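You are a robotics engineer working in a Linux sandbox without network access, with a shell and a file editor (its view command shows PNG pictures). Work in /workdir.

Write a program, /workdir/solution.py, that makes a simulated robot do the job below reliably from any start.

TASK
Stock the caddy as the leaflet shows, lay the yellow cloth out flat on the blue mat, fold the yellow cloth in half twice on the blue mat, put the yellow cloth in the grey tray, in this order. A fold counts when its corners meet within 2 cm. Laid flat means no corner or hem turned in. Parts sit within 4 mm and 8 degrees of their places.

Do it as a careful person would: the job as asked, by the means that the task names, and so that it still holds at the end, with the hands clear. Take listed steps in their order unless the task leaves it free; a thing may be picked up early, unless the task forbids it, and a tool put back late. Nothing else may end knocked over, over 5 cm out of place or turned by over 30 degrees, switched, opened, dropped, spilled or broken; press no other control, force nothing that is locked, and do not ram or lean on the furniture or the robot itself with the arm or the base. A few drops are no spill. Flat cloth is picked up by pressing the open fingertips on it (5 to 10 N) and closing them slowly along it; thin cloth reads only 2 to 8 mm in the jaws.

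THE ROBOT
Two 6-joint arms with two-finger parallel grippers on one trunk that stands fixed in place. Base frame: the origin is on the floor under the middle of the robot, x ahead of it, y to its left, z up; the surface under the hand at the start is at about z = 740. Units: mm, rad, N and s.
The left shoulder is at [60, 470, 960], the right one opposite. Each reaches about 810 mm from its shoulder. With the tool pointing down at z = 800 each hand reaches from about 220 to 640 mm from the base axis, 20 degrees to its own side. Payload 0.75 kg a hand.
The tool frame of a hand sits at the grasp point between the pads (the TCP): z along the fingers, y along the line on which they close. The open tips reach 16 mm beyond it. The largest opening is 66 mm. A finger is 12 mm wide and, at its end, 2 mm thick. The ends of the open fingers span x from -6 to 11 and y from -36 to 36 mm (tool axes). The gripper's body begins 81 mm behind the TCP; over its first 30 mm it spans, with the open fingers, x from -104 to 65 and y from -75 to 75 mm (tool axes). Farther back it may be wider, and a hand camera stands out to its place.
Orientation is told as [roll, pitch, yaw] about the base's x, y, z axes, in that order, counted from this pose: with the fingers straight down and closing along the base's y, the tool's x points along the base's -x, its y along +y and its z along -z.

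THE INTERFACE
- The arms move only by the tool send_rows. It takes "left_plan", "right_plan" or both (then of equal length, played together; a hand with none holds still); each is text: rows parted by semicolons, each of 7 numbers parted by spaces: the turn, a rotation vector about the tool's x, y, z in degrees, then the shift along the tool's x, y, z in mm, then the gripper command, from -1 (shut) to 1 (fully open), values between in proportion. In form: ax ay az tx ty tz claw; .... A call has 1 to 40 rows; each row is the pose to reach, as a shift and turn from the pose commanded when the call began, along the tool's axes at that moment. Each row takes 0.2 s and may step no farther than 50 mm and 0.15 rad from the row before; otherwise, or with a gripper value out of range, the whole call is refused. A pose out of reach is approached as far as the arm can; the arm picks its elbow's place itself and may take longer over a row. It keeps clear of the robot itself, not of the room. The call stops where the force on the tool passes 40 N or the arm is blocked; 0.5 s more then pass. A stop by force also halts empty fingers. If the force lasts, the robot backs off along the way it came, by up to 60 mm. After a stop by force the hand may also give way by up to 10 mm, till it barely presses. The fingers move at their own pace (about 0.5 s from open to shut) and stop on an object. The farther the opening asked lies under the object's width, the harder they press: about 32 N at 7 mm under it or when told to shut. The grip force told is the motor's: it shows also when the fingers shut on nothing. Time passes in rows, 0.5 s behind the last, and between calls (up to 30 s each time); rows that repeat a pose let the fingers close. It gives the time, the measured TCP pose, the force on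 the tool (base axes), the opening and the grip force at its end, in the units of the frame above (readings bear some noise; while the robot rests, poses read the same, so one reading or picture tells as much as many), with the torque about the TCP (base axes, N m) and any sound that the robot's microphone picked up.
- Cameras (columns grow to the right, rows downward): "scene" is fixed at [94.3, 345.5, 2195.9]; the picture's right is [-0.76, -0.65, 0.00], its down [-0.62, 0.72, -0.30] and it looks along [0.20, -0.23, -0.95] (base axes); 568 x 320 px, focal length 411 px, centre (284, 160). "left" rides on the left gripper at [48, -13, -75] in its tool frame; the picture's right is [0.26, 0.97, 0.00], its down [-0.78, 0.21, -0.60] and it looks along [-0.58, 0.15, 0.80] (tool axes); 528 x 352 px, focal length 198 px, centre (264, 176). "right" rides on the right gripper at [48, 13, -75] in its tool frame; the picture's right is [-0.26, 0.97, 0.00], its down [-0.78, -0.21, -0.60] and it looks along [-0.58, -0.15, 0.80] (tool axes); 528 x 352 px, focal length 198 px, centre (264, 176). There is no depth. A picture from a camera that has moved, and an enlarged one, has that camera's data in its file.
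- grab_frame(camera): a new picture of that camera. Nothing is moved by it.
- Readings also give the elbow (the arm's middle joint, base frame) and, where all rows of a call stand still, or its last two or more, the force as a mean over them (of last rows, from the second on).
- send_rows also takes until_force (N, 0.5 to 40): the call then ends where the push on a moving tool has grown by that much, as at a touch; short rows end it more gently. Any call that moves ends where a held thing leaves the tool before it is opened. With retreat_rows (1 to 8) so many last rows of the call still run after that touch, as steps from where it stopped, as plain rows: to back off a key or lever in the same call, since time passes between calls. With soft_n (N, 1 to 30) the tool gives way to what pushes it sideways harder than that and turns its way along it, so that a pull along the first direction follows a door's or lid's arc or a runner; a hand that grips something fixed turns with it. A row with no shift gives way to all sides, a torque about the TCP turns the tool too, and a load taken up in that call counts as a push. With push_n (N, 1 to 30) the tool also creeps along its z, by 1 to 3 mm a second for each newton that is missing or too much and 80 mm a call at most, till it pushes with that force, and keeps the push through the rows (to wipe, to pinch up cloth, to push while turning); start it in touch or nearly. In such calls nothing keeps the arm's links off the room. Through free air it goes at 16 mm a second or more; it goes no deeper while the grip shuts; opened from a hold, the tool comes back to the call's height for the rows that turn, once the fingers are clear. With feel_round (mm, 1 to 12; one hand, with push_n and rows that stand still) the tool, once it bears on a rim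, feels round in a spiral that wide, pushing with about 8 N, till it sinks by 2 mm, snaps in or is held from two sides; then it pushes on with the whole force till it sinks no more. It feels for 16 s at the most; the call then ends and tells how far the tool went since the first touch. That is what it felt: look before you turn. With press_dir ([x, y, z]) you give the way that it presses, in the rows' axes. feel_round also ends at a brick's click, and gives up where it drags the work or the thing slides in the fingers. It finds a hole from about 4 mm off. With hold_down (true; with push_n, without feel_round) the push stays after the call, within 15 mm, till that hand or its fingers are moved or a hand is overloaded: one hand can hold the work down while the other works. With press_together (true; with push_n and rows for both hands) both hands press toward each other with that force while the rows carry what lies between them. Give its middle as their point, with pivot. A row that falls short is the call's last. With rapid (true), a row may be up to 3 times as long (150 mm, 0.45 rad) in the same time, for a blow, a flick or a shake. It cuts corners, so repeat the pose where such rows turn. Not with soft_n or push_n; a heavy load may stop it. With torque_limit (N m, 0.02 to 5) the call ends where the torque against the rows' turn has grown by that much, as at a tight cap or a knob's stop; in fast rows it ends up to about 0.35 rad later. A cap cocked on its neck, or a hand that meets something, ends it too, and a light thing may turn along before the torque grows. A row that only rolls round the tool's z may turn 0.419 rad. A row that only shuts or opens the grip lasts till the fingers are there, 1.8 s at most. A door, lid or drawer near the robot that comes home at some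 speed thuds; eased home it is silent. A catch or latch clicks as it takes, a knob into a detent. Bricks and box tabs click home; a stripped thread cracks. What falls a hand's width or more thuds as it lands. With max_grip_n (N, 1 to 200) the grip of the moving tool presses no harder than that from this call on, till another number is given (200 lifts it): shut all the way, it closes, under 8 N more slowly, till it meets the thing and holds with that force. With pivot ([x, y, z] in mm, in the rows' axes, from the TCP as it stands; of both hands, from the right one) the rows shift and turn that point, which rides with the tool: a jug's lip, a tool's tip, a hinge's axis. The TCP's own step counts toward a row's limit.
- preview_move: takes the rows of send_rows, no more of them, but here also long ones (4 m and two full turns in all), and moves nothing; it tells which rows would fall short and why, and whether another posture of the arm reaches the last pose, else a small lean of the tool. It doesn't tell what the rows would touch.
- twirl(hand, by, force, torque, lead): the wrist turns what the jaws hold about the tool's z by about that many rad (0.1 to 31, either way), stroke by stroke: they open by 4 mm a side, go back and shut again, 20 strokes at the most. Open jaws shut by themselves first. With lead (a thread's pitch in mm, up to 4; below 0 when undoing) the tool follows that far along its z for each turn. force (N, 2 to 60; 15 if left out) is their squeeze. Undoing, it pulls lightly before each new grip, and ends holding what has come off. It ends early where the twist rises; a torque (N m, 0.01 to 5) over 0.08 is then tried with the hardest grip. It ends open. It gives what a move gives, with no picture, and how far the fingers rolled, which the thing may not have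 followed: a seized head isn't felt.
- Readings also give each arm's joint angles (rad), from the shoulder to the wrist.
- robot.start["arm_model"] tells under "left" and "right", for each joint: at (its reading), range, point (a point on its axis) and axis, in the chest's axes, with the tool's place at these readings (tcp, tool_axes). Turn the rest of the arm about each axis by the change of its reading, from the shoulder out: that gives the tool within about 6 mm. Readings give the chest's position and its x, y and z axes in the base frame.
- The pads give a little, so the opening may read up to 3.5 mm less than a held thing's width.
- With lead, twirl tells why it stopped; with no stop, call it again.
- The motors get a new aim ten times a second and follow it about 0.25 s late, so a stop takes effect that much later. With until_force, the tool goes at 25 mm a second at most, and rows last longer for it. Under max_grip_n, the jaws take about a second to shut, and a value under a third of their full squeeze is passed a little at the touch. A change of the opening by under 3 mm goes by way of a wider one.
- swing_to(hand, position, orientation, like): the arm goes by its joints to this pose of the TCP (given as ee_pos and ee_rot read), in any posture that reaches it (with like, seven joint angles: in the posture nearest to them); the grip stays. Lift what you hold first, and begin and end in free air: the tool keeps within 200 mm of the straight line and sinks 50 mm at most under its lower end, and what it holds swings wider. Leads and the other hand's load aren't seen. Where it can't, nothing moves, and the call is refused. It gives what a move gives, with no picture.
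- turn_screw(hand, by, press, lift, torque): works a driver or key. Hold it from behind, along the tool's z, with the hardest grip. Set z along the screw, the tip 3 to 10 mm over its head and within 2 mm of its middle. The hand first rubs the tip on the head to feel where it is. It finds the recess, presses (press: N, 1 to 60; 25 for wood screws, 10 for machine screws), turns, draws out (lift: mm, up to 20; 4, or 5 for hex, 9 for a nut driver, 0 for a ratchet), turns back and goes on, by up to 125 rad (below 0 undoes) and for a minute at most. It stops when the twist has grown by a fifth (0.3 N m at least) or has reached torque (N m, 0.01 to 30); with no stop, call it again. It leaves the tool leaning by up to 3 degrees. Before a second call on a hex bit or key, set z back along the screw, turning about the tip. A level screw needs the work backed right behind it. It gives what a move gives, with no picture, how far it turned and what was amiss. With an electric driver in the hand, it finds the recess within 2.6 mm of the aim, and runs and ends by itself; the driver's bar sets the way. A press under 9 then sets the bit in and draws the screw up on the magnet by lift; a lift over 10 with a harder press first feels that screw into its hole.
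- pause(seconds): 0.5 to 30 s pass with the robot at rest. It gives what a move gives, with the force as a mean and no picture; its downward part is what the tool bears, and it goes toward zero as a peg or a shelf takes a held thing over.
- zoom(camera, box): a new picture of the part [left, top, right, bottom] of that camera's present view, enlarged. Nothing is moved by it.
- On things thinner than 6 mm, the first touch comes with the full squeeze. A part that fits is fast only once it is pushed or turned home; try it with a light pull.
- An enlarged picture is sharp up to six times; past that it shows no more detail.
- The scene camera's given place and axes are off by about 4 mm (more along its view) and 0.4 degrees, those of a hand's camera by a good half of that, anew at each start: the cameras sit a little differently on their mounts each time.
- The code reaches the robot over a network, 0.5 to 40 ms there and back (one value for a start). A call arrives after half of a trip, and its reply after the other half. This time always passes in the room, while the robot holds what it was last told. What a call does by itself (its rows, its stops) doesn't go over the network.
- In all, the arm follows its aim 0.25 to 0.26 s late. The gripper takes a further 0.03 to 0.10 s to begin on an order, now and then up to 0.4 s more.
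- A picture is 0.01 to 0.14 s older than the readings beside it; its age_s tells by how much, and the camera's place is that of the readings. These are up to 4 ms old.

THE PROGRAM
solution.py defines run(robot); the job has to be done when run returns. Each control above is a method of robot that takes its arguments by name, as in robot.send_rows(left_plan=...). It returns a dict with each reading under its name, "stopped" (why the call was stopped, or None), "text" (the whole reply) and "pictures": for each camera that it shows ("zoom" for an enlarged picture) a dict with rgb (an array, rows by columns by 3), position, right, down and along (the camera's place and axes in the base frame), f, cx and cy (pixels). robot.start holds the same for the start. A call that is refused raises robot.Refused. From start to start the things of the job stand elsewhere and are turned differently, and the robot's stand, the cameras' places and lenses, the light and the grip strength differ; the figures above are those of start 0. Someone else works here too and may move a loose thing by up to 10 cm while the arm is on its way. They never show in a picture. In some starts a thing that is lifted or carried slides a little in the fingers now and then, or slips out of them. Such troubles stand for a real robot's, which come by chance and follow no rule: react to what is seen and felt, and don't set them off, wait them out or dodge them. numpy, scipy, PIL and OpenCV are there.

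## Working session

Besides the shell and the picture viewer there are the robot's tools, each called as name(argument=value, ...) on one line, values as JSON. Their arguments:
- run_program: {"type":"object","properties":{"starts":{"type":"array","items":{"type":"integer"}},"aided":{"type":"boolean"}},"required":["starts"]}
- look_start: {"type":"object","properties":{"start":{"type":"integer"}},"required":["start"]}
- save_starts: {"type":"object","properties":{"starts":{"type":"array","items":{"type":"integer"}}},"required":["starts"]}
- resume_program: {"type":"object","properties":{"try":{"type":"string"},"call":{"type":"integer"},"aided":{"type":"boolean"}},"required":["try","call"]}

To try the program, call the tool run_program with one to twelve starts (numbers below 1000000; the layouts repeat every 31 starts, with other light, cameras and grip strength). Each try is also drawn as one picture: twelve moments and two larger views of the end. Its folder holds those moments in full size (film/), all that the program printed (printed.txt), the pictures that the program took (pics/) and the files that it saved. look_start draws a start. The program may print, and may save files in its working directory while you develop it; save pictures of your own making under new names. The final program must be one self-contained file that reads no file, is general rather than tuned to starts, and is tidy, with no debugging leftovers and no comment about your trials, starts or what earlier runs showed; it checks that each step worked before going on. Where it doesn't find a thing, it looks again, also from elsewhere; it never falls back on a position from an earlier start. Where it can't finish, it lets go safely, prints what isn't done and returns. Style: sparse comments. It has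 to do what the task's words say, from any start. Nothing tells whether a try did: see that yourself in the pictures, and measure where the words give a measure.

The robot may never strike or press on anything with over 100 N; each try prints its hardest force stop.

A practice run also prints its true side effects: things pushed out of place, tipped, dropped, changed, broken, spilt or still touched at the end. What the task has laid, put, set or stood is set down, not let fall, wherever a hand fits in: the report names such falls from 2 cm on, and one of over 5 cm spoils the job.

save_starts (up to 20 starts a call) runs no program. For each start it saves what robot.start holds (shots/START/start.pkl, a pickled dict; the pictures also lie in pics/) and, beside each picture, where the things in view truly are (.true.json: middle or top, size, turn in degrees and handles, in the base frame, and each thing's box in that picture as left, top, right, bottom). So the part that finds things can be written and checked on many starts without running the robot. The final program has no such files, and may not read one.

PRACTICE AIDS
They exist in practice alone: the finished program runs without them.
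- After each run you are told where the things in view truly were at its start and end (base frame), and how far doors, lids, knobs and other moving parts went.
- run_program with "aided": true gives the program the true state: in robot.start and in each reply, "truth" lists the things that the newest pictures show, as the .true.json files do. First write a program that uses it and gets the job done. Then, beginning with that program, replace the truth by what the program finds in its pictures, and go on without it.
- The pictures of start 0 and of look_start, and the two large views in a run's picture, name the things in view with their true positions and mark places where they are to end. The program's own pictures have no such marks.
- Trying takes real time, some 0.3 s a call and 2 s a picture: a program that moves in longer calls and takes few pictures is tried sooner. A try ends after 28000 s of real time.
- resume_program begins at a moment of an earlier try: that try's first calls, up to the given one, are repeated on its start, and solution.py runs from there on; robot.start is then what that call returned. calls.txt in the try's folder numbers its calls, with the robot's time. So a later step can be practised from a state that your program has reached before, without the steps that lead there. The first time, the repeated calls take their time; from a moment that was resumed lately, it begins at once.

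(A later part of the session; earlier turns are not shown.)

```bash
cd /workdir && cut -c1-230 runs/097*/notes.txt; cat pv.py; cat src/logger.py
```

```text
[3] site 23.63 [443.88  -5.16] 0.00
[5] cloth [[ 568  145  743] [ 294  138  743] [ 283 -129  743] [ 558 -127  762]] 0.97 762.00 area 280.99 [273 274 268 275]
[8] slid right [6.  8.9 5.7] [-3.36  3.99  0.57]
[11] cloth [[ 569  122  743] [ 297  110  743] [ 289 -153  743] [ 564 -151  762]] 0.96 762.00 area 279.38 [274 272 264 275]
[11] ===== slid 3d [275. 272. 264. 276.] xy [274. 272. 264. 275.] diag [393. 375.] sides [270. 265. 281. 286.] ang [109.  95. 119.  74.] area 279.38
[11] plan 1.62 [('left', [316.0, 91.0], 0, 2, 38), ('right', [299.0, -136.0], 0, 6, 38)]
[13] unmoved 6.4322
[14] unmoved 9.9643
[18] nipped [2.2, 2.0] [[-2.0, -4.0, 3.0], [-0.0, -2.0, -0.0]] [[0.0, -0.0, 21.0], [-4.0, -4.0, 21.0]]
[19] up tips [[315, 90, 769], [298, -137, 761]] C [[557, 124, 743], [317, 106, 763], [299, -151, 760], [547, -151, 761]]
[19] gaps [2.2, 2.0]
[19] steer room [44, 41] apart 30.58 short [0, 0] end [[0, 0, 0], [0, 0, 0]]
[20] mid tips [[279, 93, 872], [278, -135, 868]] C [[449, 144, 743], [280, 109, 866], [279, -149, 867], [456, -128, 762]]
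[23] corners [[448.0, 144.0], [463.0, -135.0]] guess [[ 445.  122.] [ 443. -159.]] 211 [0, 1]
[23] distances [171.62 184.62]
[23] steer room [60, 60] apart 30.08 short [0, 0] end [[0, 0, 0], [0, 0, 0]]
[24] mid tips [[363, 111, 823], [389, -116, 823]] C [[454, 146, 743], [365, 126, 818], [390, -129, 822], [447, -127, 762]]
[27] corners NONE
[27] steer room [60, 60] apart 32.66 short [0, 0] end [[3, -1, -5], [0, 10, -5]]
[28] end tips [[418, 114, 768], [444, -113, 766]] C [[454, 146, 743], [418, 129, 762], [443, -126, 764], [451, -131, 757]]
[28] steer room [60, 60] apart inf short [0, 0] end [[0, -9, 0], [-1, 8, -1]]
[29] let go tips [[416, 113, 791], [442, -111, 790]] C [[460, 146, 743], [436, 130, 765], [472, -121, 759], [455, -133, 750]]
[30] corner-tip left [ 20.  17. -26.]
[31] corner-tip right [ 30. -10. -31.]
[31] steer room [37, 60] apart inf short [0, 0] end [[-5, -2, 2], [2, 1, 0]]
[32] dabbed tips [[429, 115, 791], [453, -111, 791]] C [[455, 149, 743], [449, 143, 764], [479, -121, 754], [454, -133, 748]]
[33] corner-tip left [ 20.  28. -27.]
[34] corner-tip right [ 26. -10. -37.]
[34] PUT DOWN [('left', 61.6), ('right', 61.6)]
[42] cloth [[ 454  148  743] [ 449  142  764] [ 478 -121  754] [ 453 -133  748]] 0.52 764.00 area 202.46 [282  22 265  28]
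[42] ===== fold1 3d [282.  22. 266.  28.] xy [282.   8. 266.  28.] diag [271. 276.] sides [120. 289. 147. 276.] ang [120. 105. 107.  94.] area 202.46
[45] slid right [6.4 9.4 3.9] [-6.44  2.85  0.81]
[48] cloth [[ 579  -48  743] [ 572  -43  764] [ 314 -114  754] [ 298  -91  748]] 0.52 764.00 area 203.94 [284  22 267  28]
[48] ===== turned 3d [284.  23. 268.  29.] xy [284.   9. 268.  28.] diag [273. 279.] sides [289. 152. 272. 131.] ang [107. 106. 105.  94.] area 203.94
[48] plan 10.62 [('left', [289.0, 10.0], 0, 17, 40), ('right', [322.0, -104.0], 8, 6, 40)]
[50] unmoved 3.82
[51] unmoved 13.37
[55] nipped [3.3, 2.0] [[12.0, 2.0, 3.0], [14.0, 5.0, -0.0]] [[-5.0, 4.0, 19.0], [-6.0, -4.0, 17.0]]
[56] up tips [[312, 14, 769], [343, -101, 763]] C [[573, -47, 743], [566, -42, 763], [345, -101, 779], [298, -85, 759]]
[56] gaps [3.3, 1.8]
[57] layers 1.80 0 182 228
[57] steer room [35, 60] apart 30.22 short [0, 0] end [[1, -2, -1], [0, 0, 0]]
[58] mid tips [[285, 11, 868], [307, -107, 867]] C [[488, -74, 743], [480, -70, 764], [310, -107, 883], [250, -9, 797]]
[61] corners [[478.0, 49.0], [492.0, -79.0]] guess [[445.  49.] [475. -91.]] 118 [0, 1]
[61] distances [196.62 186.93]
[61] steer room [60, 60] apart 29.63 short [0, 0] end [[0, 0, 0], [0, 0, 0]]
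[62] mid tips [[399, 52, 823], [401, -68, 823]] C [[481, -77, 743], [474, -71, 764], [407, -66, 838], [356, 51, 777]]
[65] corners [[490.0, 46.0], [480.0, -80.0]] guess [[478.  49.] [492. -79.]] 66 [0]
[65] steer room [60, 60] apart 43.10 short [0, 0] end [[-1, -12, -3], [-13, 13, -14]]
[66] end tips [[464, 60, 767], [452, -57, 770]] C [[479, -81, 743], [473, -74, 764], [461, -60, 783], [400, 54, 772]]
[66] steer room [60, 56] apart inf short [0, 0] end [[1, -3, -2], [-15, 13, -6]]
[67] let go tips [[467, 60, 796], [449, -57, 795]] C [[479, -82, 743], [476, -79, 761], [506, -54, 743], [401, 20, 762]]
[68] corner-tip left [-66. -40. -34.]
[69] corner-tip right [ 27. -22. -34.]
[69] steer room [60, 50] apart inf short [0, 0] end [[0, -3, 0], [0, 0, 0]]
[70] dabbed tips [[478, 64, 794], [458, -56, 793]] C [[475, -79, 743], [475, -80, 759], [511, -50, 743], [401, 22, 764]]
[71] corner-tip left [-77. -42. -30.]
[72] corner-tip right [ 17. -24. -34.]
[72] PUT DOWN [('left', 64.0), ('right', 61.6)]
[80] cloth [[474 -79 743] [474 -80 759] [510 -50 743] [400  21 764]] 0.29 767.00 area 153.38 [126  16  49 133]
[80] ===== fold2 3d [127.  16.  50. 133.] xy [125.   1.  47. 131.] diag [ 46. 126.] sides [135. 151. 116. 172.] ang [114. 100.  92. 103.] area 153.38
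[80] real 245.61 cpu 13.47
# pv.py NNN size cols call|tCALL ...
from dev import *
import sys
d=glob.glob('runs/'+sys.argv[1].replace('_','_start')+'*')[0];L=runlog(d);S=int(sys.argv[2]);ims=[]
for a in sys.argv[4:]:
    p=cv2.imread(glob.glob(d+'/**/top_%03d.png'%int(a[1:]),recursive=True)[0])[...,::-1] if a[0]=='t' else load(L[int(a)-1]['file'])['rgb']
    k=S/max(p.shape);p=cv2.resize(p,None,fx=k,fy=k,interpolation=cv2.INTER_AREA);cv2.putText(p,a,(3,14),0,.45,(255,0,0),1);ims.append(p)
save('v/a.png',tile(ims,int(sys.argv[3])))
import pickle as _pk, time as _tm, traceback as _tb
LOG = []
NOTES = []
def note(*a):
    NOTES.append('[%d] ' % len(LOG) + ' '.join(np.array2string(x, precision=2, suppress_small=True, max_line_width=200).replace('\n', '') if isinstance(x, np.ndarray) else '%.2f' % x if isinstance(x, float) else str(x) for x in a))
def keep(**k):
    if LOG: LOG[-1].setdefault('extra', {}).update(k)
class Logged:
    def __init__(s, r):
        s._r = r; s.start = r.start; s.Refused = r.Refused
    def __getattr__(s, n):
        def f(**k):
            t = _tm.time()
            try:
                a = getattr(s._r, n)(**k)
            except s.Refused as e:
                LOG.append(dict(call=n, args=k, reply={'refused': str(e)}, real=0)); raise
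            LOG.append(dict(call=n, args=k, reply={x: y for x, y in a.items() if x != 'pictures'}, real=_tm.time() - t))
            return a
        return f
def logged(main):
    def run(robot):
        t = _tm.time()
        _pk.dump({k: v for k, v in robot.start.items() if k != 'pictures'}, open('start.pkl', 'wb'))
        try:
            main(Logged(robot))
        except Exception:
            note(_tb.format_exc()); print(_tb.format_exc().split('\n')[-2])
        note('real', _tm.time() - t, 'cpu', _tm.process_time())
        _pk.dump(LOG, open('log.pkl', 'wb')); open('notes.txt', 'w').write('\n'.join(NOTES) + '\n')
    return run
def snap(view, world, tag):
    im = np.clip(view.rgb, 0, 255).astype(np.uint8)
    im[view.classes == 0] = im[view.classes == 0] // 2 + np.uint8([70, 0, 70])
    for (x, y), g in zip(*world.debug): cv2.circle(im, (int(x * 16), int(y * 16)), 20, (0, 255, 0) if g else (255, 0, 0), -1, cv2.LINE_AA, 4)
    SNAPS.append((len(LOG), tag, im))
    if len(SNAPS) > 300: SNAPS.pop(0)
SNAPS = []
SHOWN = []
def show(k, s, outline=False):
    im = np.clip(s.rgb, 0, 255).astype(np.uint8).copy()
    c = [t for t in LOG[-1]['reply'].get('truth', []) if t['name'] == 'yellow cloth']
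    if c:
        C = np.array(c[0]['own_corners']); m = [t for t in k.body.robot.start['truth'] if t['name'] == 'blue mat'] or [t for t in LOG[-1]['reply']['truth'] if t['name'] == 'blue mat']
        C[:, :2] += k.world.mat.xy - m[0]['top'][:2]; s.true = C
        if not outline: note('cloth', C.astype(int), c[0]['lies_open'], c[0]['top_z'], 'area', s.area ** .5, norm(C - np.roll(C, 1, 0)).astype(int))
        for j, p in enumerate(C): cv2.circle(im, tuple(int(v) for v in p[:2] - s.origin), 5, [(255, 0, 0), (0, 255, 0), (255, 0, 255), (0, 255, 255)][j], 1)
    if outline and s.found: cv2.polylines(im, [np.int32(s.points - s.origin)], True, (255, 255, 255))
    im = np.ascontiguousarray(im.transpose(1, 0, 2)[::-1, ::-1, ::-1])
    cv2.putText(im, str(len(LOG)), (40, 60), 0, .7, (255, 255, 255), 2)
    cv2.imwrite('top_%03d.png' % len(LOG), im)
def dump(w, name='world.pkl'):
    _pk.dump((w.x, w.P, [(t.base, t.stocked) for t in w.things], w.gains), open(name, 'wb'))
def resumed(robot, run):
    import json
    d = '/workdir/runs/' + run; now = robot.start
    robot.start = _pk.load(open(d + '/start.pkl', 'rb'))
    robot.start['pictures'] = {c: dict(json.load(open(f'{d}/pics/000_{c}.json')), rgb=cv2.imread(f'{d}/pics/000_{c}.png')) for c in ('scene', 'left', 'right')}
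    b = Body(robot); w = World(b)
    w.x[:], w.P, B, w.gains = _pk.load(open(d + '/world.pkl', 'rb'))
    for t, x in zip(w.things, B): t.base, t.stocked = x if isinstance(x, tuple) else (x, False)
    b.take(robot.pause(seconds=.5))
    for a in b.arms.values(): b.swing(a, a.tool)
    return b, w, 'left_ee_pos' in now
def closeup(w, a, r=55):
    w.zoom(a.side, tips(a.tool) + ring(8) * r)
    c = [t for t in LOG[-1]['reply'].get('truth', []) if t['name'] == 'yellow cloth']
    if c:
        m = [t for t in w.body.robot.start['truth'] if t['name'] == 'blue mat']
        C = np.array(c[0]['own_corners']) + at(w.mat.xy - m[0]['top'][:2], 0) - tips(a.tool)
        note('corner-tip', a.side, C[norm(C).argmin()].round())
def variant(first):
    import glob, os
    return sum(int(os.path.basename(d)[:3]) >= first for d in glob.glob('/workdir/runs/*') if os.path.exists(d + '/notes.txt'))
def corners(w):
    c = [t for t in LOG[-1]['reply'].get('truth', []) if t['name'] == 'yellow cloth']
    m = [t for t in w.body.robot.start['truth'] if t['name'] == 'blue mat']
    return np.array(c[0]['own_corners']) + at(w.mat.xy - m[0]['top'][:2], 0) if c else np.zeros((4, 3))
def state(w,arms,tag): note(tag,'tips',[tips(a.tool).round().astype(int).tolist() for a in arms],'C',corners(w).round().astype(int).tolist())
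PAR = {}
def vary(edge=False): PAR.update(mode='A' if edge else str(np.random.choice(list(PAR['modes']))), wing=int(np.random.choice([13, 21])))
def rep(w, s, tag):
    C = corners(w); D = C - np.roll(C, 1, 0)
    note('=====', tag, '3d', norm(D).round(), 'xy', norm(D[:, :2]).round(), 'diag', norm(C[:2] - C[2:]).round(), 'sides', s.sides.round(), 'ang', s.angles(14)[s.ends].round(), 'area', s.area ** .5)
def tell_flaw(f, s): note('flaw', s.rucks(), s.sides.round(), np.array([s.recess(k) for k in range(4)]).round(), 'over', f.world.mat.beyond(s.quad).max(), (s.middle - f.centre).round())
```

```bash
cd /workdir && cat src/cloth.py
```

```text
# ---------------------------------------------------------------- the cloth

SIDE = 280.
WING = 22
PRESS = 13.
TILT = .65
SLIGHT_TURNS = [(angle, 60 * abs(angle)) for angle in np.arange(-.3, .31, .1)]
DIAGONALS = np.array([[1., 1.], [-1., 1.], [-1., -1.], [1., -1.]])


def turned(points, angle):
    return np.asarray(points, float) @ rot(0, 0, angle)[:2, :2].T


def polygon(corners):
    return np.linspace(corners, np.roll(corners, 1, 0), 6, endpoint=False).reshape(-1, 2)


def line_through(points):
    """A point on the line that fits them, and its direction."""
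    return cv2.fitLine(np.float32(points), cv2.DIST_L1, 0, .01, .01).reshape(2, 2).astype(float)[::-1]


def plan_view(view, middle, half):
    """The bench points of a millimetre grid and their colour classes, 0 where they are hidden."""
    steps, world = np.arange(-half, half), view.world
    xy = np.stack(np.meshgrid(steps, steps), -1) + np.round(middle)
    classes = view.read(view.classes, view.project(np.dstack([xy, np.full(xy.shape[:2], MAT_TOP + 3)])))
    for thing in [world.caddy] + world.parts:
        shade = shadow(view.pose()[:3, 3], apply(thing.pose, thing.hull(3)))
        cv2.fillConvexPoly(classes, cv2.convexHull(np.int32(shade - xy[0, 0])), 0)
    return xy, classes


def shadow(eye, X):
    return eye[:2] + (X - eye)[:, :2] * (eye[2] - TABLE) / np.maximum(eye[2] - X[:, 2:], 5)


class Shape:
    """The cloth's outline on the bench, anticlockwise, a point each millimetre."""

    def __init__(self, views, middle, half):
        classes = 0
        for view in views:
            xy, shown = plan_view(view, middle, half)
            classes = np.where((classes == 0) | (shown & GROUND > 0), shown, classes)
        self.rgb = views[0].read(views[0].rgb, views[0].project(np.dstack([xy, 0 * shown + MAT_TOP + 3])))  # DEV
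        mask = np.uint8((classes == YELLOW) & (xy[..., 0] > PLINTH[0] - 46))
        mask = cv2.morphologyEx(mask, cv2.MORPH_CLOSE, np.ones((3, 3), np.uint8))
        contours = cv2.findContours(mask, cv2.RETR_EXTERNAL, cv2.CHAIN_APPROX_NONE)[0]
        contour = max(contours, key=cv2.contourArea, default=None)
        self.origin, self.area = xy[0, 0], 0 if contour is None else cv2.contourArea(contour)
        self.found = self.area > 5000
        if not self.found:
            return
        self.mask = cv2.fillPoly(0 * mask, [contour], 1)
        u, v = contour[::-1, 0].T
        unseen = cv2.dilate(np.pad(np.uint8(classes == 0)[1:-1, 1:-1], 1, constant_values=1), np.ones((7, 7), np.uint8))
        self.hidden = xy[v, u][unseen[v, u] > 0]
        points = np.mean([np.roll(np.c_[u, v], k, 0) for k in range(-2, 3)], 0) + self.origin
        run = np.r_[0, np.cumsum(norm(np.diff(points, axis=0)))]
        self.points = np.array([np.interp(np.arange(run[-1]), run, c) for c in points.T]).T
        middle, _, angle = cv2.minAreaRect(np.float32(self.points))
        self.middle, self.angle = np.array(middle), wrap(np.radians(angle), np.pi / 2)
        self.ends = (self.points @ turned(DIAGONALS, self.angle).T).argmax(0)
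        self.quad = self.points[self.ends]
        self.sides = norm(np.roll(self.quad, -1, 0) - self.quad)

    def point(self, i):
        return self.points[np.asarray(i) % len(self.points)]

    def facing(self, outward):
        """The outline's points in plain view that lie on the side that faces this way."""
        points = self.points[self.inward(np.arange(len(self.points)), 8) @ outward < -.9]
        if len(self.hidden) and len(points):
            points = points[cKDTree(self.hidden).query(points)[0] > 5]
        return points[points @ outward > (self.points @ outward).max() - 45]

    def corner(self, k):
        """Where the two sides at a corner would meet."""
        i, along = self.ends[k], np.arange(30, 115)
        (p, u), (q, v) = line_through(self.point(i - along)), line_through(self.point(i + along))
        return p + u * ((q - p) @ perp(v)) / (u @ perp(v)) if abs(u @ v) < .6 else self.middle

    def recess(self, k):
        return norm(self.points - self.corner(k)).min()

    def covers(self, xy):
        u, v = np.moveaxis(np.clip(np.int32(xy - self.origin), 0, len(self.mask) - 1), -1, 0)
        return self.mask[v, u] > 0

    def inward(self, i, span=22):
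        return turned(unit(self.point(i + span) - self.point(i - span)), np.pi / 2)

    def angles(self, span):
        """The inner angle at each point in degrees, between the points that far before and after it."""
        after, before = (np.roll(self.points, k, 0) - self.points for k in (-span, span))
        return np.degrees(heading(before.T) - heading(after.T)) % 360

    def vertices(self):
        angles = (self.angles(12) + self.angles(25) + self.angles(45)) / 3
        least = np.min([np.roll(angles, k) for k in range(-15, 16)], 0)
        return np.flatnonzero((angles == least) & (angles < 150))

    def corner_grip(self, i, extra=0.):
        """A narrow pinch takes the top layer alone. Squeezed on the bias, cloth shears instead of rising."""
        angle, inward = self.angles(35)[i], self.inward(i)
        xy = self.point(i) + (np.interp(angle, [45, 80, 105, 130], [17, 17, 17, 15]) + extra) * inward
        opening = min(OPEN, np.interp(angle, [125, 145], [30, 56]) + 2 * extra)
        if 70 < angle < 135:
            return Grip(self, xy, [turned(inward, a) for a in (-.8, .8)], opening)
        return Grip(self, xy, [inward], opening, 1.2)

    def edge_grip(self, i, inward, deep, thickness, slack=.3, erect=1., spare=9.):
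        """One finger stands on the bench before the edge; the other, raised by the cloth, gathers it from `deep` within."""
        return Grip(self, self.point(i) + (deep - spare) / 2 * inward, [perp(inward)], deep + spare, slack, thickness * inward, erect)

    def hem_grips(self, i, j, extra=0.):
        inward = perp(unit(self.point(j - WING) - self.point(i + WING)))
        return [self.edge_grip(k, inward, 29 + extra, 1.6) for k in (i + WING + int(extra), j - WING - int(extra))]

    def rucks(self):
        """About how many millimetres a hem is turned in or rucked up."""
        corners = np.array([self.corner(k) for k in range(4)])
        return max((SIDE - 4 - norm(corners - np.roll(corners, 1, 0)).min()) / 2, 1.5 * (SIDE - 3 - self.area ** .5))

    def flaw(self):
        return max(self.rucks(), *map(self.recess, range(4)))

    def hem_likeness(self, i, j):
        """How much the outline from i on to j looks like one whole hem between two corners."""
        chord = self.point(j) - self.point(i)
        between = self.point(np.arange(i, j if j > i else j + len(self.points))) - self.point(i)
        bulge = (between @ -perp(unit(chord))).max()
        short = SIDE - 8 - norm(chord)
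        angles = self.angles(25)[[i, j]]
        corners = .3 + .7 * np.exp(-((angles - 90) / np.where(angles > 90, 22, 45)) ** 2)
        return np.exp(-(short / (45 if short > 0 else 18)) ** 2 - (bulge / 30) ** 2) * corners.prod()


class Grip:
    """Where and how wide the fingertips take the cloth; they close across one of `ways`, give or take `slack`."""

    def __init__(self, shape, xy, ways, opening, slack=.45, step=np.zeros(2), erect=1.):
        self.shape, self.xy, self.ways, self.opening = shape, xy, ways, opening
        self.slack, self.step, self.erect = slack, step, erect

    @property
    def slide(self):
        """How the hand moves as it shuts. On several layers the inner finger stays put, lest it draw the top one."""
        return at(unit(self.step) * self.opening / 2, 0) if norm(self.step) > 2 else -2 * UP


def attitude(T, turn=0.):
    """The tool's yaw and its lean as a level rotation vector, after a further turn about the upright."""
    lean = unit(np.cross(-UP, T[:3, 2])) * np.arccos(np.clip(-T[2, 2], -1, 1))
    return np.array([heading(rot(-lean) @ T[:3, 1]) - np.pi / 2 + turn, *turned(lean[:2], turn)])


def posed(fingertips, angles):
    return drawn_back(pose(fingertips, rot(*angles[1:], 0) @ rot(0, 0, angles[0]) @ DOWN), TIP)


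def tilted(T, way, tilt):
    """The attitude of T, rolled about the level line across `way` till the fingers trail by `tilt` behind a hand going that way."""
    now = np.arctan(-T[2, 1] / (T[:2, 1] @ way))
    return attitude(pose(R=rot(at((tilt - now) * perp(way), 0))) @ T)


def above(plan, height):
    return {arm: [shifted(T, height * UP)] for arm, (_, T) in plan.items()}


class Handler(Worker):
    """Pinches, carries and lays cloth."""

    def __init__(self, body, world):
        super().__init__(body, world)
        self.arms = [body.left, body.right]

    def out_of_sight(self, arm, area):
        """A pose in which the arm hides little of these bench points from the scene camera."""
        eye = np.array(self.body.robot.start['pictures']['scene']['position'])

        def cost(T):
            hidden = cKDTree(shadow(eye, np.vstack(arm.shape(T, OPEN)))).query(area)[0] < 45
            return hidden.sum() + norm(T[:3, 3] - arm.goal[:3, 3]) / 200

        places = [arm.shoulder[:2] + distance * toward(np.sign(arm.shoulder[1]) * turn)
                  for turn in np.arange(0, 1.3, .3) for distance in (270, 400, 520)]
        return min((arm.pointing(at(xy, HIGH - 40)) for xy in places if -760 < xy[1] < 850), key=cost)

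    def see(self, middle=None, half=290):
        """The cloth's shape, from the scene camera and, where that does not show it from above, from the hands."""
        world, middle = self.world, self.world.mat.xy if middle is None else middle
        area = middle + np.mgrid[-1:1:11j, -1:1:11j].reshape(2, -1).T * (half - 90)
        self.travel_all({arm: self.out_of_sight(arm, area) for arm in self.arms})
        for wider in (0, 110, 330):
            views = [world.zoom('scene', at(middle, TABLE) + ring(12) * (half + wider))]
            shape = Shape(views, middle, half + wider)
            if shape.found and norm(shape.points - middle).max() < half + wider - 6:
                break
        if unit(views[0].pose()[:3, 3] - at(middle, TABLE))[2] < .6:
            views = []
        for arm in self.arms[::-1]:
            if not (views and shape.found) or len(shape.hidden) > 3:
                out = ((shape.hidden.mean(0) if views else shape.middle) if shape.found else middle) - arm.shoulder[:2]
                p = at(arm.shoulder[:2] + unit(out) * np.clip(norm(out) - 20, 260, 490), HIGH + 20)
                back = arm.goal
                self.travel(arm, arm.pointing(p, lean=-.2), opening=OPEN)
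                views.append(world.look(arm.side))
                shape = Shape(views, middle, half + wider)
                self.travel(arm, back)
        show(self, shape)  # DEV
        if not shape.found:
            raise Failed('the yellow cloth was not found')
        return shape

    @staticmethod
    def apart(poses, gap):
        a, b = (np.vstack(arm.shape(T, gap, 1)) for arm, T in poses.items())
        return cKDTree(a).query(b, distance_upper_bound=60)[0].min()

    def touching(self, grip, yaw, lean):
        z = self.world.ground(grip.xy) + max(10 * np.sin(lean), -6 * np.sin(lean)) + norm(grip.step) / 2
        tilt = rot(at(-perp(grip.step) / grip.opening, 0))
        return drawn_back(pose(at(grip.xy, z), tilt) @ leaning((0, 0, 0), yaw, lean), TIP)

    def pinch_options(self, arm, grip):
        """Poses with both fingertips on the bench that close across the grip, cheapest first."""
        options, bearing = [], arm.bearing(grip.xy)
        offs, leans = np.arange(-grip.slack, grip.slack + .01, .15), np.arange(-.8, .81, .1)
        for way, side, off, lean in itertools.product(grip.ways, (0, np.pi), offs, leans):
            spin = wrap(heading(way) + side + off - bearing)
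            T = self.touching(grip, bearing + spin, lean)
            room = arm.reaches(T) and arm.joints(T)[4] > .4 and self.room(arm, T, grip.opening)
            if room > 5:
                options.append((T, 4 * abs(off) + 14 * off ** 2 + abs(spin) + (spin / 2) ** 6 + max(22 - room, 0) / 4
                                + grip.erect * (3 * abs(lean) + 10 * lean ** 2)))
        return sorted(options, key=lambda o: o[1])

    def plan_pinch(self, grips):
        """The cheapest way to take the grips, as {arm: (grip, pose)}, with the hands clear of each other."""
        if len(grips) == 1:
            choices = [(cost, {arm: (grips[0], T)}) for arm in self.arms for T, cost in self.pinch_options(arm, grips[0])[:1]]
            return min(choices, key=lambda c: c[0], default=(0, None))[1]
        best, plan = np.inf, None
        for pair in (grips, grips[::-1]):
            chord = unit(pair[0].xy - pair[1].xy)
            options = [self.pinch_options(arm, grip) for arm, grip in zip(self.arms, pair)] if chord[1] > -.3 else [[]]
            if not all(options):
                continue
            left, right = ([cKDTree(np.vstack(arm.shape(T, grip.opening, 1))) for T, _ in own]
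                           for arm, grip, own in zip(self.arms, pair, options))
            costs = np.add.outer(*([cost for _, cost in own] for own in options))
            for i, j in zip(*np.unravel_index(costs.argsort(None)[:6000], costs.shape)):
                if costs[i, j] < best and not left[i].count_neighbors(right[j], 26):
                    best, plan = costs[i, j], {arm: (grip, own[k][0]) for arm, grip, own, k in zip(self.arms, pair, options, (i, j))}
        if plan: note('plan', best, [(a.side, g.xy.round().tolist(), int(np.degrees(wrap(heading(T[:, 1]) - heading(perp(g.ways[0])), np.pi))), int(np.degrees(np.arccos(-T[2, 2] * .99999))), int(g.opening)) for a, (g, T) in plan.items()])  # DEV
        return plan

    def unmoved(self, arm, grip, tolerance):
        """Whether the hand's camera shows the cloth where the scene camera did."""
        xy, classes = plan_view(self.world.look(arm.side), grip.xy, 70)
        wrong = np.uint8(np.where(grip.shape.covers(xy), classes & GROUND > 0, classes == YELLOW))
        note('unmoved', cv2.distanceTransform(wrong, cv2.DIST_L2, 3).max())
        return cv2.distanceTransform(np.pad(wrong, 1), cv2.DIST_L2, 3).max() < tolerance

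    def nip(self, plan):
        """Press the open fingertips on the cloth and close them slowly."""
        body, opening = self.body, max(grip.opening for grip, _ in plan.values())
        body.follow(above(plan, 28), speed=80, opening=opening)
        body.correct(*plan)
        body.follow(above(plan, 2), speed=60)
        body.press({arm: [(arm.goal, force, opening) for force in (PRESS / 2, PRESS, PRESS)] for arm in plan})
        shares = [*np.linspace(0, 1, min(10, int(opening / 3.7)))[1:], 1]
        forces = {arm: PRESS - np.clip(.7 * (arm.force[2] - 19), 0, 8) for arm in plan}
        if not body.press({arm: [(shifted(arm.goal, t * grip.slide), forces[arm], (1 - t) * opening) for t in shares]
                           for arm, (grip, _) in plan.items()}):
            note('STOPPED', body.reply['stopped'])
            body.jaws(plan, 0, 3, sink=1.)
        for arm in plan:
< truncated lines 285-341 >
..., 10), (2, 10), (20, 0), (45, 0))]
        self.trace(arms, way, rows)

    def unhook(self, arms, way, thickness):
        """Let go of a hem that has been turned over. Then one fingertip pins the cloth while the other brushes the hem out."""
        self.trace(arms, way, [(1, 0, thickness + 9, TILT, 0, o) for o in (0, 0, 8, 16, 24, 24)]
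                   + [(ahead, 0, thickness + z, TILT, 0, 24) for ahead, z in ((7, 13), (13, 16), (19, 24), (16, 42), (0, 46))])
        state(self.world, arms, 'let go'); [closeup(self.world, a, 70) for a in arms if PAR['close']]  # DEV
        self.trace(arms, way, [(-22, 0, thickness + z, -.05, 0, 4) for z in (44, 30, 16, 6)]
                   + [(32 * t - 22, 0, thickness - 1, -.05, 7, 4 + 60 * t) for t in np.clip(np.arange(-2, 11) / 9, 0, 1)]
                   + [(10, 0, thickness + z, 0, 0, 64) for z in (15, 45)])
        state(self.world, arms, 'dabbed'); [closeup(self.world, a, 70) for a in arms if PAR['close']]  # DEV

    def steer(self, paths, wanted, firm=0.):
        """Poses along the fingertips' paths, as near to the wanted attitudes as reach and room allow.

        `firm` tells how much it matters that the line on which the jaws close keeps its wanted slope."""
        def strain(arm, off):
            T = posed(paths[arm][k], wanted[arm][k] + off)
            q, others = arm.joints(T), {**poses, arm: T}
            roll = rolls[arm] + wrap(q[5] - rolls[arm])
            excess = [(norm(drawn_back(T, WRIST)[:3, 3] - arm.shoulder) - REACH + 8) / 2, 20 * (.42 - q[4]),
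                      20 * (q[4] - 1.9), 20 * (abs(q[3]) - 1.85), 20 * (abs(roll) - 2.8), (22 - self.room(arm, T, 20)) / 3,
                      (MAT_TOP + 16 - np.vstack(arm.shape(T, 20, 0)[2:])[:, 2].min()) / 3,
                      (30 - self.apart(others, 20)) / 4 if len(paths) > 1 else 0, 20 * (arm.limits[1, 0] + .1 - q[1]),
                      firm * abs(T[2, 1] - posed(UP, wanted[arm][k])[2, 1])]
            return np.square(np.maximum(excess, 0)).sum() + 4 * norm(off) ** 2 + 8 * norm(off - before[arm]) ** 2

        offs, ways = {}, {arm: [] for arm in paths}
        for arm in paths:
            offs[arm] = wrap(attitude(arm.goal) - wanted[arm][0])
        for k in range(len(next(iter(paths.values())))):
            before, rolls = dict(offs), {arm: arm.joints([arm.goal, *way][-1])[5] for arm, way in ways.items()}
            poses = {arm: posed(paths[arm][k], wanted[arm][k] + offs[arm]) for arm in paths}
            for step, arm in itertools.product((.24, .16, .1, .06, .03), paths):
                offs[arm] = min(offs[arm] + step * np.r_[np.zeros((1, 3)), np.eye(3), -np.eye(3)],
                                key=lambda off: strain(arm, off))
                poses[arm] = posed(paths[arm][k], wanted[arm][k] + offs[arm])
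            for arm in paths:
                ways[arm].append(arm.within_reach(poses[arm]))
        note('steer room', [int(min(self.room(a, T, 20) for T in w)) for a, w in ways.items()], 'apart', min(self.apart(dict(zip(ways, Ts)), 20) for Ts in zip(*ways.values())) if len(ways) > 1 else '', 'short', [int(max(norm(tips(T) - p) for T, p in zip(w, paths[a]))) for a, w in ways.items()], 'end', [np.degrees(a).astype(int).tolist() for a in offs.values()])
        return ways

    def lead(self, paths, turn=0., upright=True, wanted=None, firm=0., **options):
        """Lead the fingertips through these points, turning by `turn` in all. False if the cloth got away."""
        wanted = wanted or {arm: [attitude(arm.goal, turn * (k + 1) / len(path)) * [1, not upright, not upright]
                                  for k in range(len(path))] for arm, path in paths.items()}
        done = self.body.follow(self.steer(paths, wanted, firm), **options)
        return done and self.holding(paths)

    def hoist(self, goals, turn, upright=True):
        """Raise the cloth, and turn it as it goes, till the fingertips are at their goals."""
        now = {arm: tips(arm.goal) for arm in goals}
        begin, end = np.mean(list(now.values()), 0), np.mean(list(goals.values()), 0)
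        shares = np.arange(1, 8) / 7
        return self.lead({arm: [begin + (end - begin) * [t ** 2, t ** 2, min(1, 1.25 * t)]
                                + rot(0, 0, turn * t ** 1.5) @ (p - begin) for t in shares]
                          for arm, p in now.items()}, turn, upright, speed=200, rest=3)

    def stretch(self, most):
        """Part the hands until the cloth between them is taut, and ease it again; how far apart they then are."""
        left, right = (tips(arm.goal) for arm in self.arms)
        middle, along, span, lags = (left + right) / 2, unit(left - right), norm(left - right), []

        def part():
            self.lead({arm: [middle + s * along * span / 2] for arm, s in zip(self.arms, (1, -1))}, speed=60)
            return norm(np.subtract(*(tips(arm.tool) for arm in self.arms)))

        while span < most and self.holding(self.arms):
            span = min(span + 14, most)
            lags.append(span - part())
            if lags[-1] > min(*lags, 2) + 9:
                span -= lags[-1] + 6
                part()
                break
        note('stretch', span, np.array(lags))
        return span

    def shake(self, arms):
        self.body.play({arm: [(shifted(arm.aim, [-back, 0, 0]), arm.opening) for back in (80, 0, 90, 0, 70, 10, 35, 10, 0, 0, 0)]
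                        for arm in arms}, rapid=True)
        note('shake', 1, self.body.reply['stopped'])


    def lay(self, ends, way, length, run):
        """Trail the hanging cloth along `way`, touching down over `run`, till the fingertips are just above their ends."""
        track = [(47 - run - length, length + 14), (47 - length, length - 28),
                 *((lead - share * length, share * length) for lead, share in ((21, .7), (23, .45), (24, .25))), (0, 24)]
        paths = {arm: [at(end + s * way, MAT_TOP + z) for s, z in track] for arm, end in ends.items()}
        return (self.lead({arm: [(tips(arm.goal) + path[0]) / 2 + 10 * UP, path[0] + 15 * UP] for arm, path in paths.items()}, speed=160)
                and self.lead(paths, speed=130))

    def put_down(self, arms):
        """Bring whatever the hands still hold down to the mat, and let go."""
        high = [arm for arm in arms if tips(arm.goal)[2] > MAT_TOP + 36]
        holders = [arm for arm in high if arm.grips]
        if high: note('PUT DOWN', [(a.side, a.gap) for a in high])  # DEV
        for arm in high:
            if not arm.grips:
                self.release([arm])
                self.travel(arm, arm.pointing(at(arm.shoulder[:2] + [300, 0], HIGH)))
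        if holders:
            middle = np.mean([tips(arm.goal) for arm in holders], 0)
            track = [at(self.world.mat.xy + [-60, -30], middle[2]), at(self.world.mat.xy + [70, -50], MAT_TOP + 25)]
            self.lead({arm: [p + tips(arm.goal) - middle for p in np.linspace(*track, 4)] for arm in holders})
        shut = [arm for arm in arms if arm.opening < 3]
        if shut:
            self.release(shut)


class Spreader(Handler):
    def __init__(self, body, world):
        super().__init__(body, world)
        self.centre, self.angle = self.site(polygon(DIAGONALS * SIDE / 2), SLIGHT_TURNS,
                                            [[(130, 130 * s), (-190, 130 * s)] for s in (1, -1)])
        self.held = []

    def site(self, rim, angles, wrists, strict=1.):
        """The middle and turn for cloth with this rim: on the mat, clear of caddy and tray, these wrists in reach."""
        world, steps, choices = self.world, np.arange(-150, 151, 6), []
        middles = np.stack(np.meshgrid(steps, steps), -1).reshape(-1, 1, 2) + world.mat.xy
        for angle, cost in angles:
            xy = middles + turned(rim, angle)
            cost = (cost + 3 * strict * np.maximum(world.mat.beyond(xy).max(1) + 18, 0)
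                    + np.maximum(90 - world.caddy.beyond(xy).min(1), 0) ** 2 / 60
                    + np.maximum(35 - world.tray.beyond(xy).min(1), 0) ** 2 / 20 + norm(middles[:, 0] - [400, -30]) / 30)
            for arm, places in zip(self.arms, wrists):
                xy = middles + turned(places, angle)
                cost += (np.maximum(norm(xy - arm.shoulder[:2]) - 550, 0) ** 2 / 400
                         + np.maximum(PLINTH[0] + 64 - xy[..., 0], 0) ** 2 / 60
                         + np.maximum(70 - world.caddy.beyond(xy), 0) ** 2 / 100).sum(1)
            choices.append((cost.min(), middles[cost.argmin(), 0], angle))
        note('site', *min(choices, key=lambda c: c[0]))
        return min(choices, key=lambda c: c[0])[1:]

    def trail(self, plan):
        """Lift the cloth by one point, shake it and lay it out on the mat behind that point."""
        (arm,), length = plan, 1.33 * SIDE
        way = unit([.45, -1]) if arm is self.body.right else unit([1, .25])
        end = self.centre + way * (205 if arm is self.body.right else 185)
        turn = np.clip(wrap(heading(-way) - heading(sum(plan[arm][0].ways))), -1.5, 1.5)
        self.held = [end]
        if self.hoist({arm: at(self.centre + [20, -20], MAT_TOP + length + 30)}, turn):
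            self.shake(plan)
            self.lay({arm: end}, way, length, 55)

    def spread(self, plan, most, inward, overturn):
        """Lift the cloth by two points, draw it taut, shake it and lay it on the mat.

        Held by a hem it trails on its inward side or, to bring tucks out from under it, on the other."""
        chord, mat = np.subtract(*(grip.xy for grip, _ in plan.values())), self.world.mat
        if inward is None:
            end, angle = self.site(polygon([(0, 200), (-230, 0), (0, -200)]), SLIGHT_TURNS, [[(0, 185)], [(0, -185)]], .1)
            way = toward(angle)
        else:
            angle = self.angle
            way = toward(angle) * np.sign(perp(chord) @ inward) * (-1 if overturn else 1)
            end = self.centre + way * (SIDE / 2 - 28)
        along = perp(toward(angle))
        if self.hoist(dict.fromkeys(plan, at([self.centre[0] + 15, end[1]], MAT_TOP + SIDE + 60)), wrap(heading(along) - heading(chord))):
            span = self.stretch(most)
            length = np.interp(span, [150, 250, 370], [SIDE + 25, SIDE - 14, .75 * SIDE]) if most else SIDE - 28
            first = mat.xy[0] - 205 if way[0] > 0 else min(mat.xy[0] + 160, 600)
            ends = {arm: end + s * along * span / 2 for arm, s in zip(self.arms, (1, -1))}
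            self.held = list(ends.values())
            if self.holding(plan):
                self.shake(plan)
                if self.lay(ends, way, length, np.clip(abs(end[0] - first) - length + 47, 45, 130)) and not most:
                    self.unhook(plan, way, 2) if overturn else self.settle(plan, way)

    def moves(self, shape, weights):
        """What is worth lifting, the most promising first: a hem, a long chord or a single tip, and its outline points."""
        rated, share, vertices = [], shape.area / SIDE ** 2, shape.vertices()
        fresh = {i: weights['held'] if any(norm(shape.point(i) - p) < 60 for p in self.held) else 1 for i in vertices}
        for i, j in itertools.permutations(vertices, 2):
            span = norm(shape.point(i) - shape.point(j))
            if share > .36:
                rated.append((shape.hem_likeness(i, j) * fresh[i] * fresh[j], 'hem', [i, j]))
            if i < j and span > 240 and share < .72:
                rated.append((.1 * span / 400, 'chord', [i, j]))
        for i in vertices:
            merit = 300 + norm(shape.point(i) - shape.middle) - shape.angles(25)[i]
            rated.append((merit * fresh[i] / (8e3 if share < .72 else 8e4), 'tip', [i]))
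        rated.sort(key=lambda move: -move[0] * weights[move[1]])
        note('moves', [(round(float(r[0]), 2), r[1], int(norm(shape.point(r[2][0]) - shape.point(r[2][-1])))) for r in rated[:3]], list(weights.values()))
        return [move[1:] for move in rated]

    def next_move(self, shape, weights, misses):
        extra, wide, moves = min(5 * misses, 12), shape.area > .72 * SIDE ** 2, self.moves(shape, weights)
        for kind, points in moves[misses // 2:] + moves:
            if kind == 'hem' and wide:
                plan = self.plan_pinch(shape.hem_grips(*points, extra))
            else:
                plan = self.plan_pinch([shape.corner_grip(i, extra + 3 * (kind == 'tip')) for i in points])
            if plan:
                inward = perp(np.subtract(*shape.point(points[::-1]))) if kind == 'hem' else None
                return kind, plan, (0 if wide else 1.35 * SIDE, inward)
        for xy in np.linspace(shape.quad, shape.points.mean(0)[None], 6)[1:].reshape(-1, 2):
            plan = shape.covers(xy) and self.plan_pinch([Grip(shape, xy, [toward(shape.angle), perp(toward(shape.angle))], 36 + 2 * extra)])
            if plan:
                return 'tip', plan, (0, None)
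        raise Failed('the hands cannot get at the cloth')

    def well_placed(self, shape):
        return (self.world.mat.beyond(shape.quad).max() < 4 and abs(shape.angle) < .4
                and self.plan_pinch(shape.hem_grips(*shape.ends[1:3])))

    def smooth_corners(self, shape):
        blunt = [k for k in range(4) if shape.recess(k) > 7]
        for k in blunt:
            self.stroke(shape, shape.corner(k), unit(shape.corner(k) - shape.middle), max(40, 2 * shape.recess(k) + 14))
        return self.see() if blunt else shape

    def flatten(self, shape):
        best, misses, near_flat, lays = 0, 0, 0, 0
        for _ in range(PAR['rounds']):
            tell_flaw(self, shape)  # DEV
            limit = min(7 + 1.5 * near_flat, 14)
            if shape.rucks() < limit + 5 and self.well_placed(shape):
                before = shape  # DEV
                shape = self.smooth_corners(shape)
                if shape is not before: note('DO', 'stroke'); tell_flaw(self, shape)  # DEV
                if shape.flaw() < limit + 1:
                    return shape
            if not .65 * best < shape.area < min(1.1 * best, .75 * SIDE ** 2):
                best, weights = shape.area, dict(hem=1., chord=1., tip=1.)
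            overturn = lays % 2 == 1
            weights['held'] = 2 if overturn else .45 if lays else .7
            kind, plan, how = self.next_move(shape, weights, misses)
            if not self.pinch(plan, 60 if misses else 22):
                misses += 1
            else:
                wide = kind == 'hem' and not how[0]
                note('DO', kind + ('F' * int(overturn) if wide else 'n' * (kind == 'hem')))
                misses, near_flat = 0, near_flat + (shape.rucks() < 25)
                weights[kind] *= .3
                if kind == 'tip':
                    best = 0
                    self.trail(plan)
                else:
                    self.spread(plan, *how, wide and overturn)
                lays = lays + 1 if wide else 0
                self.put_down(plan)
            shape = self.see()
        raise Failed('the cloth could not be laid flat')
```

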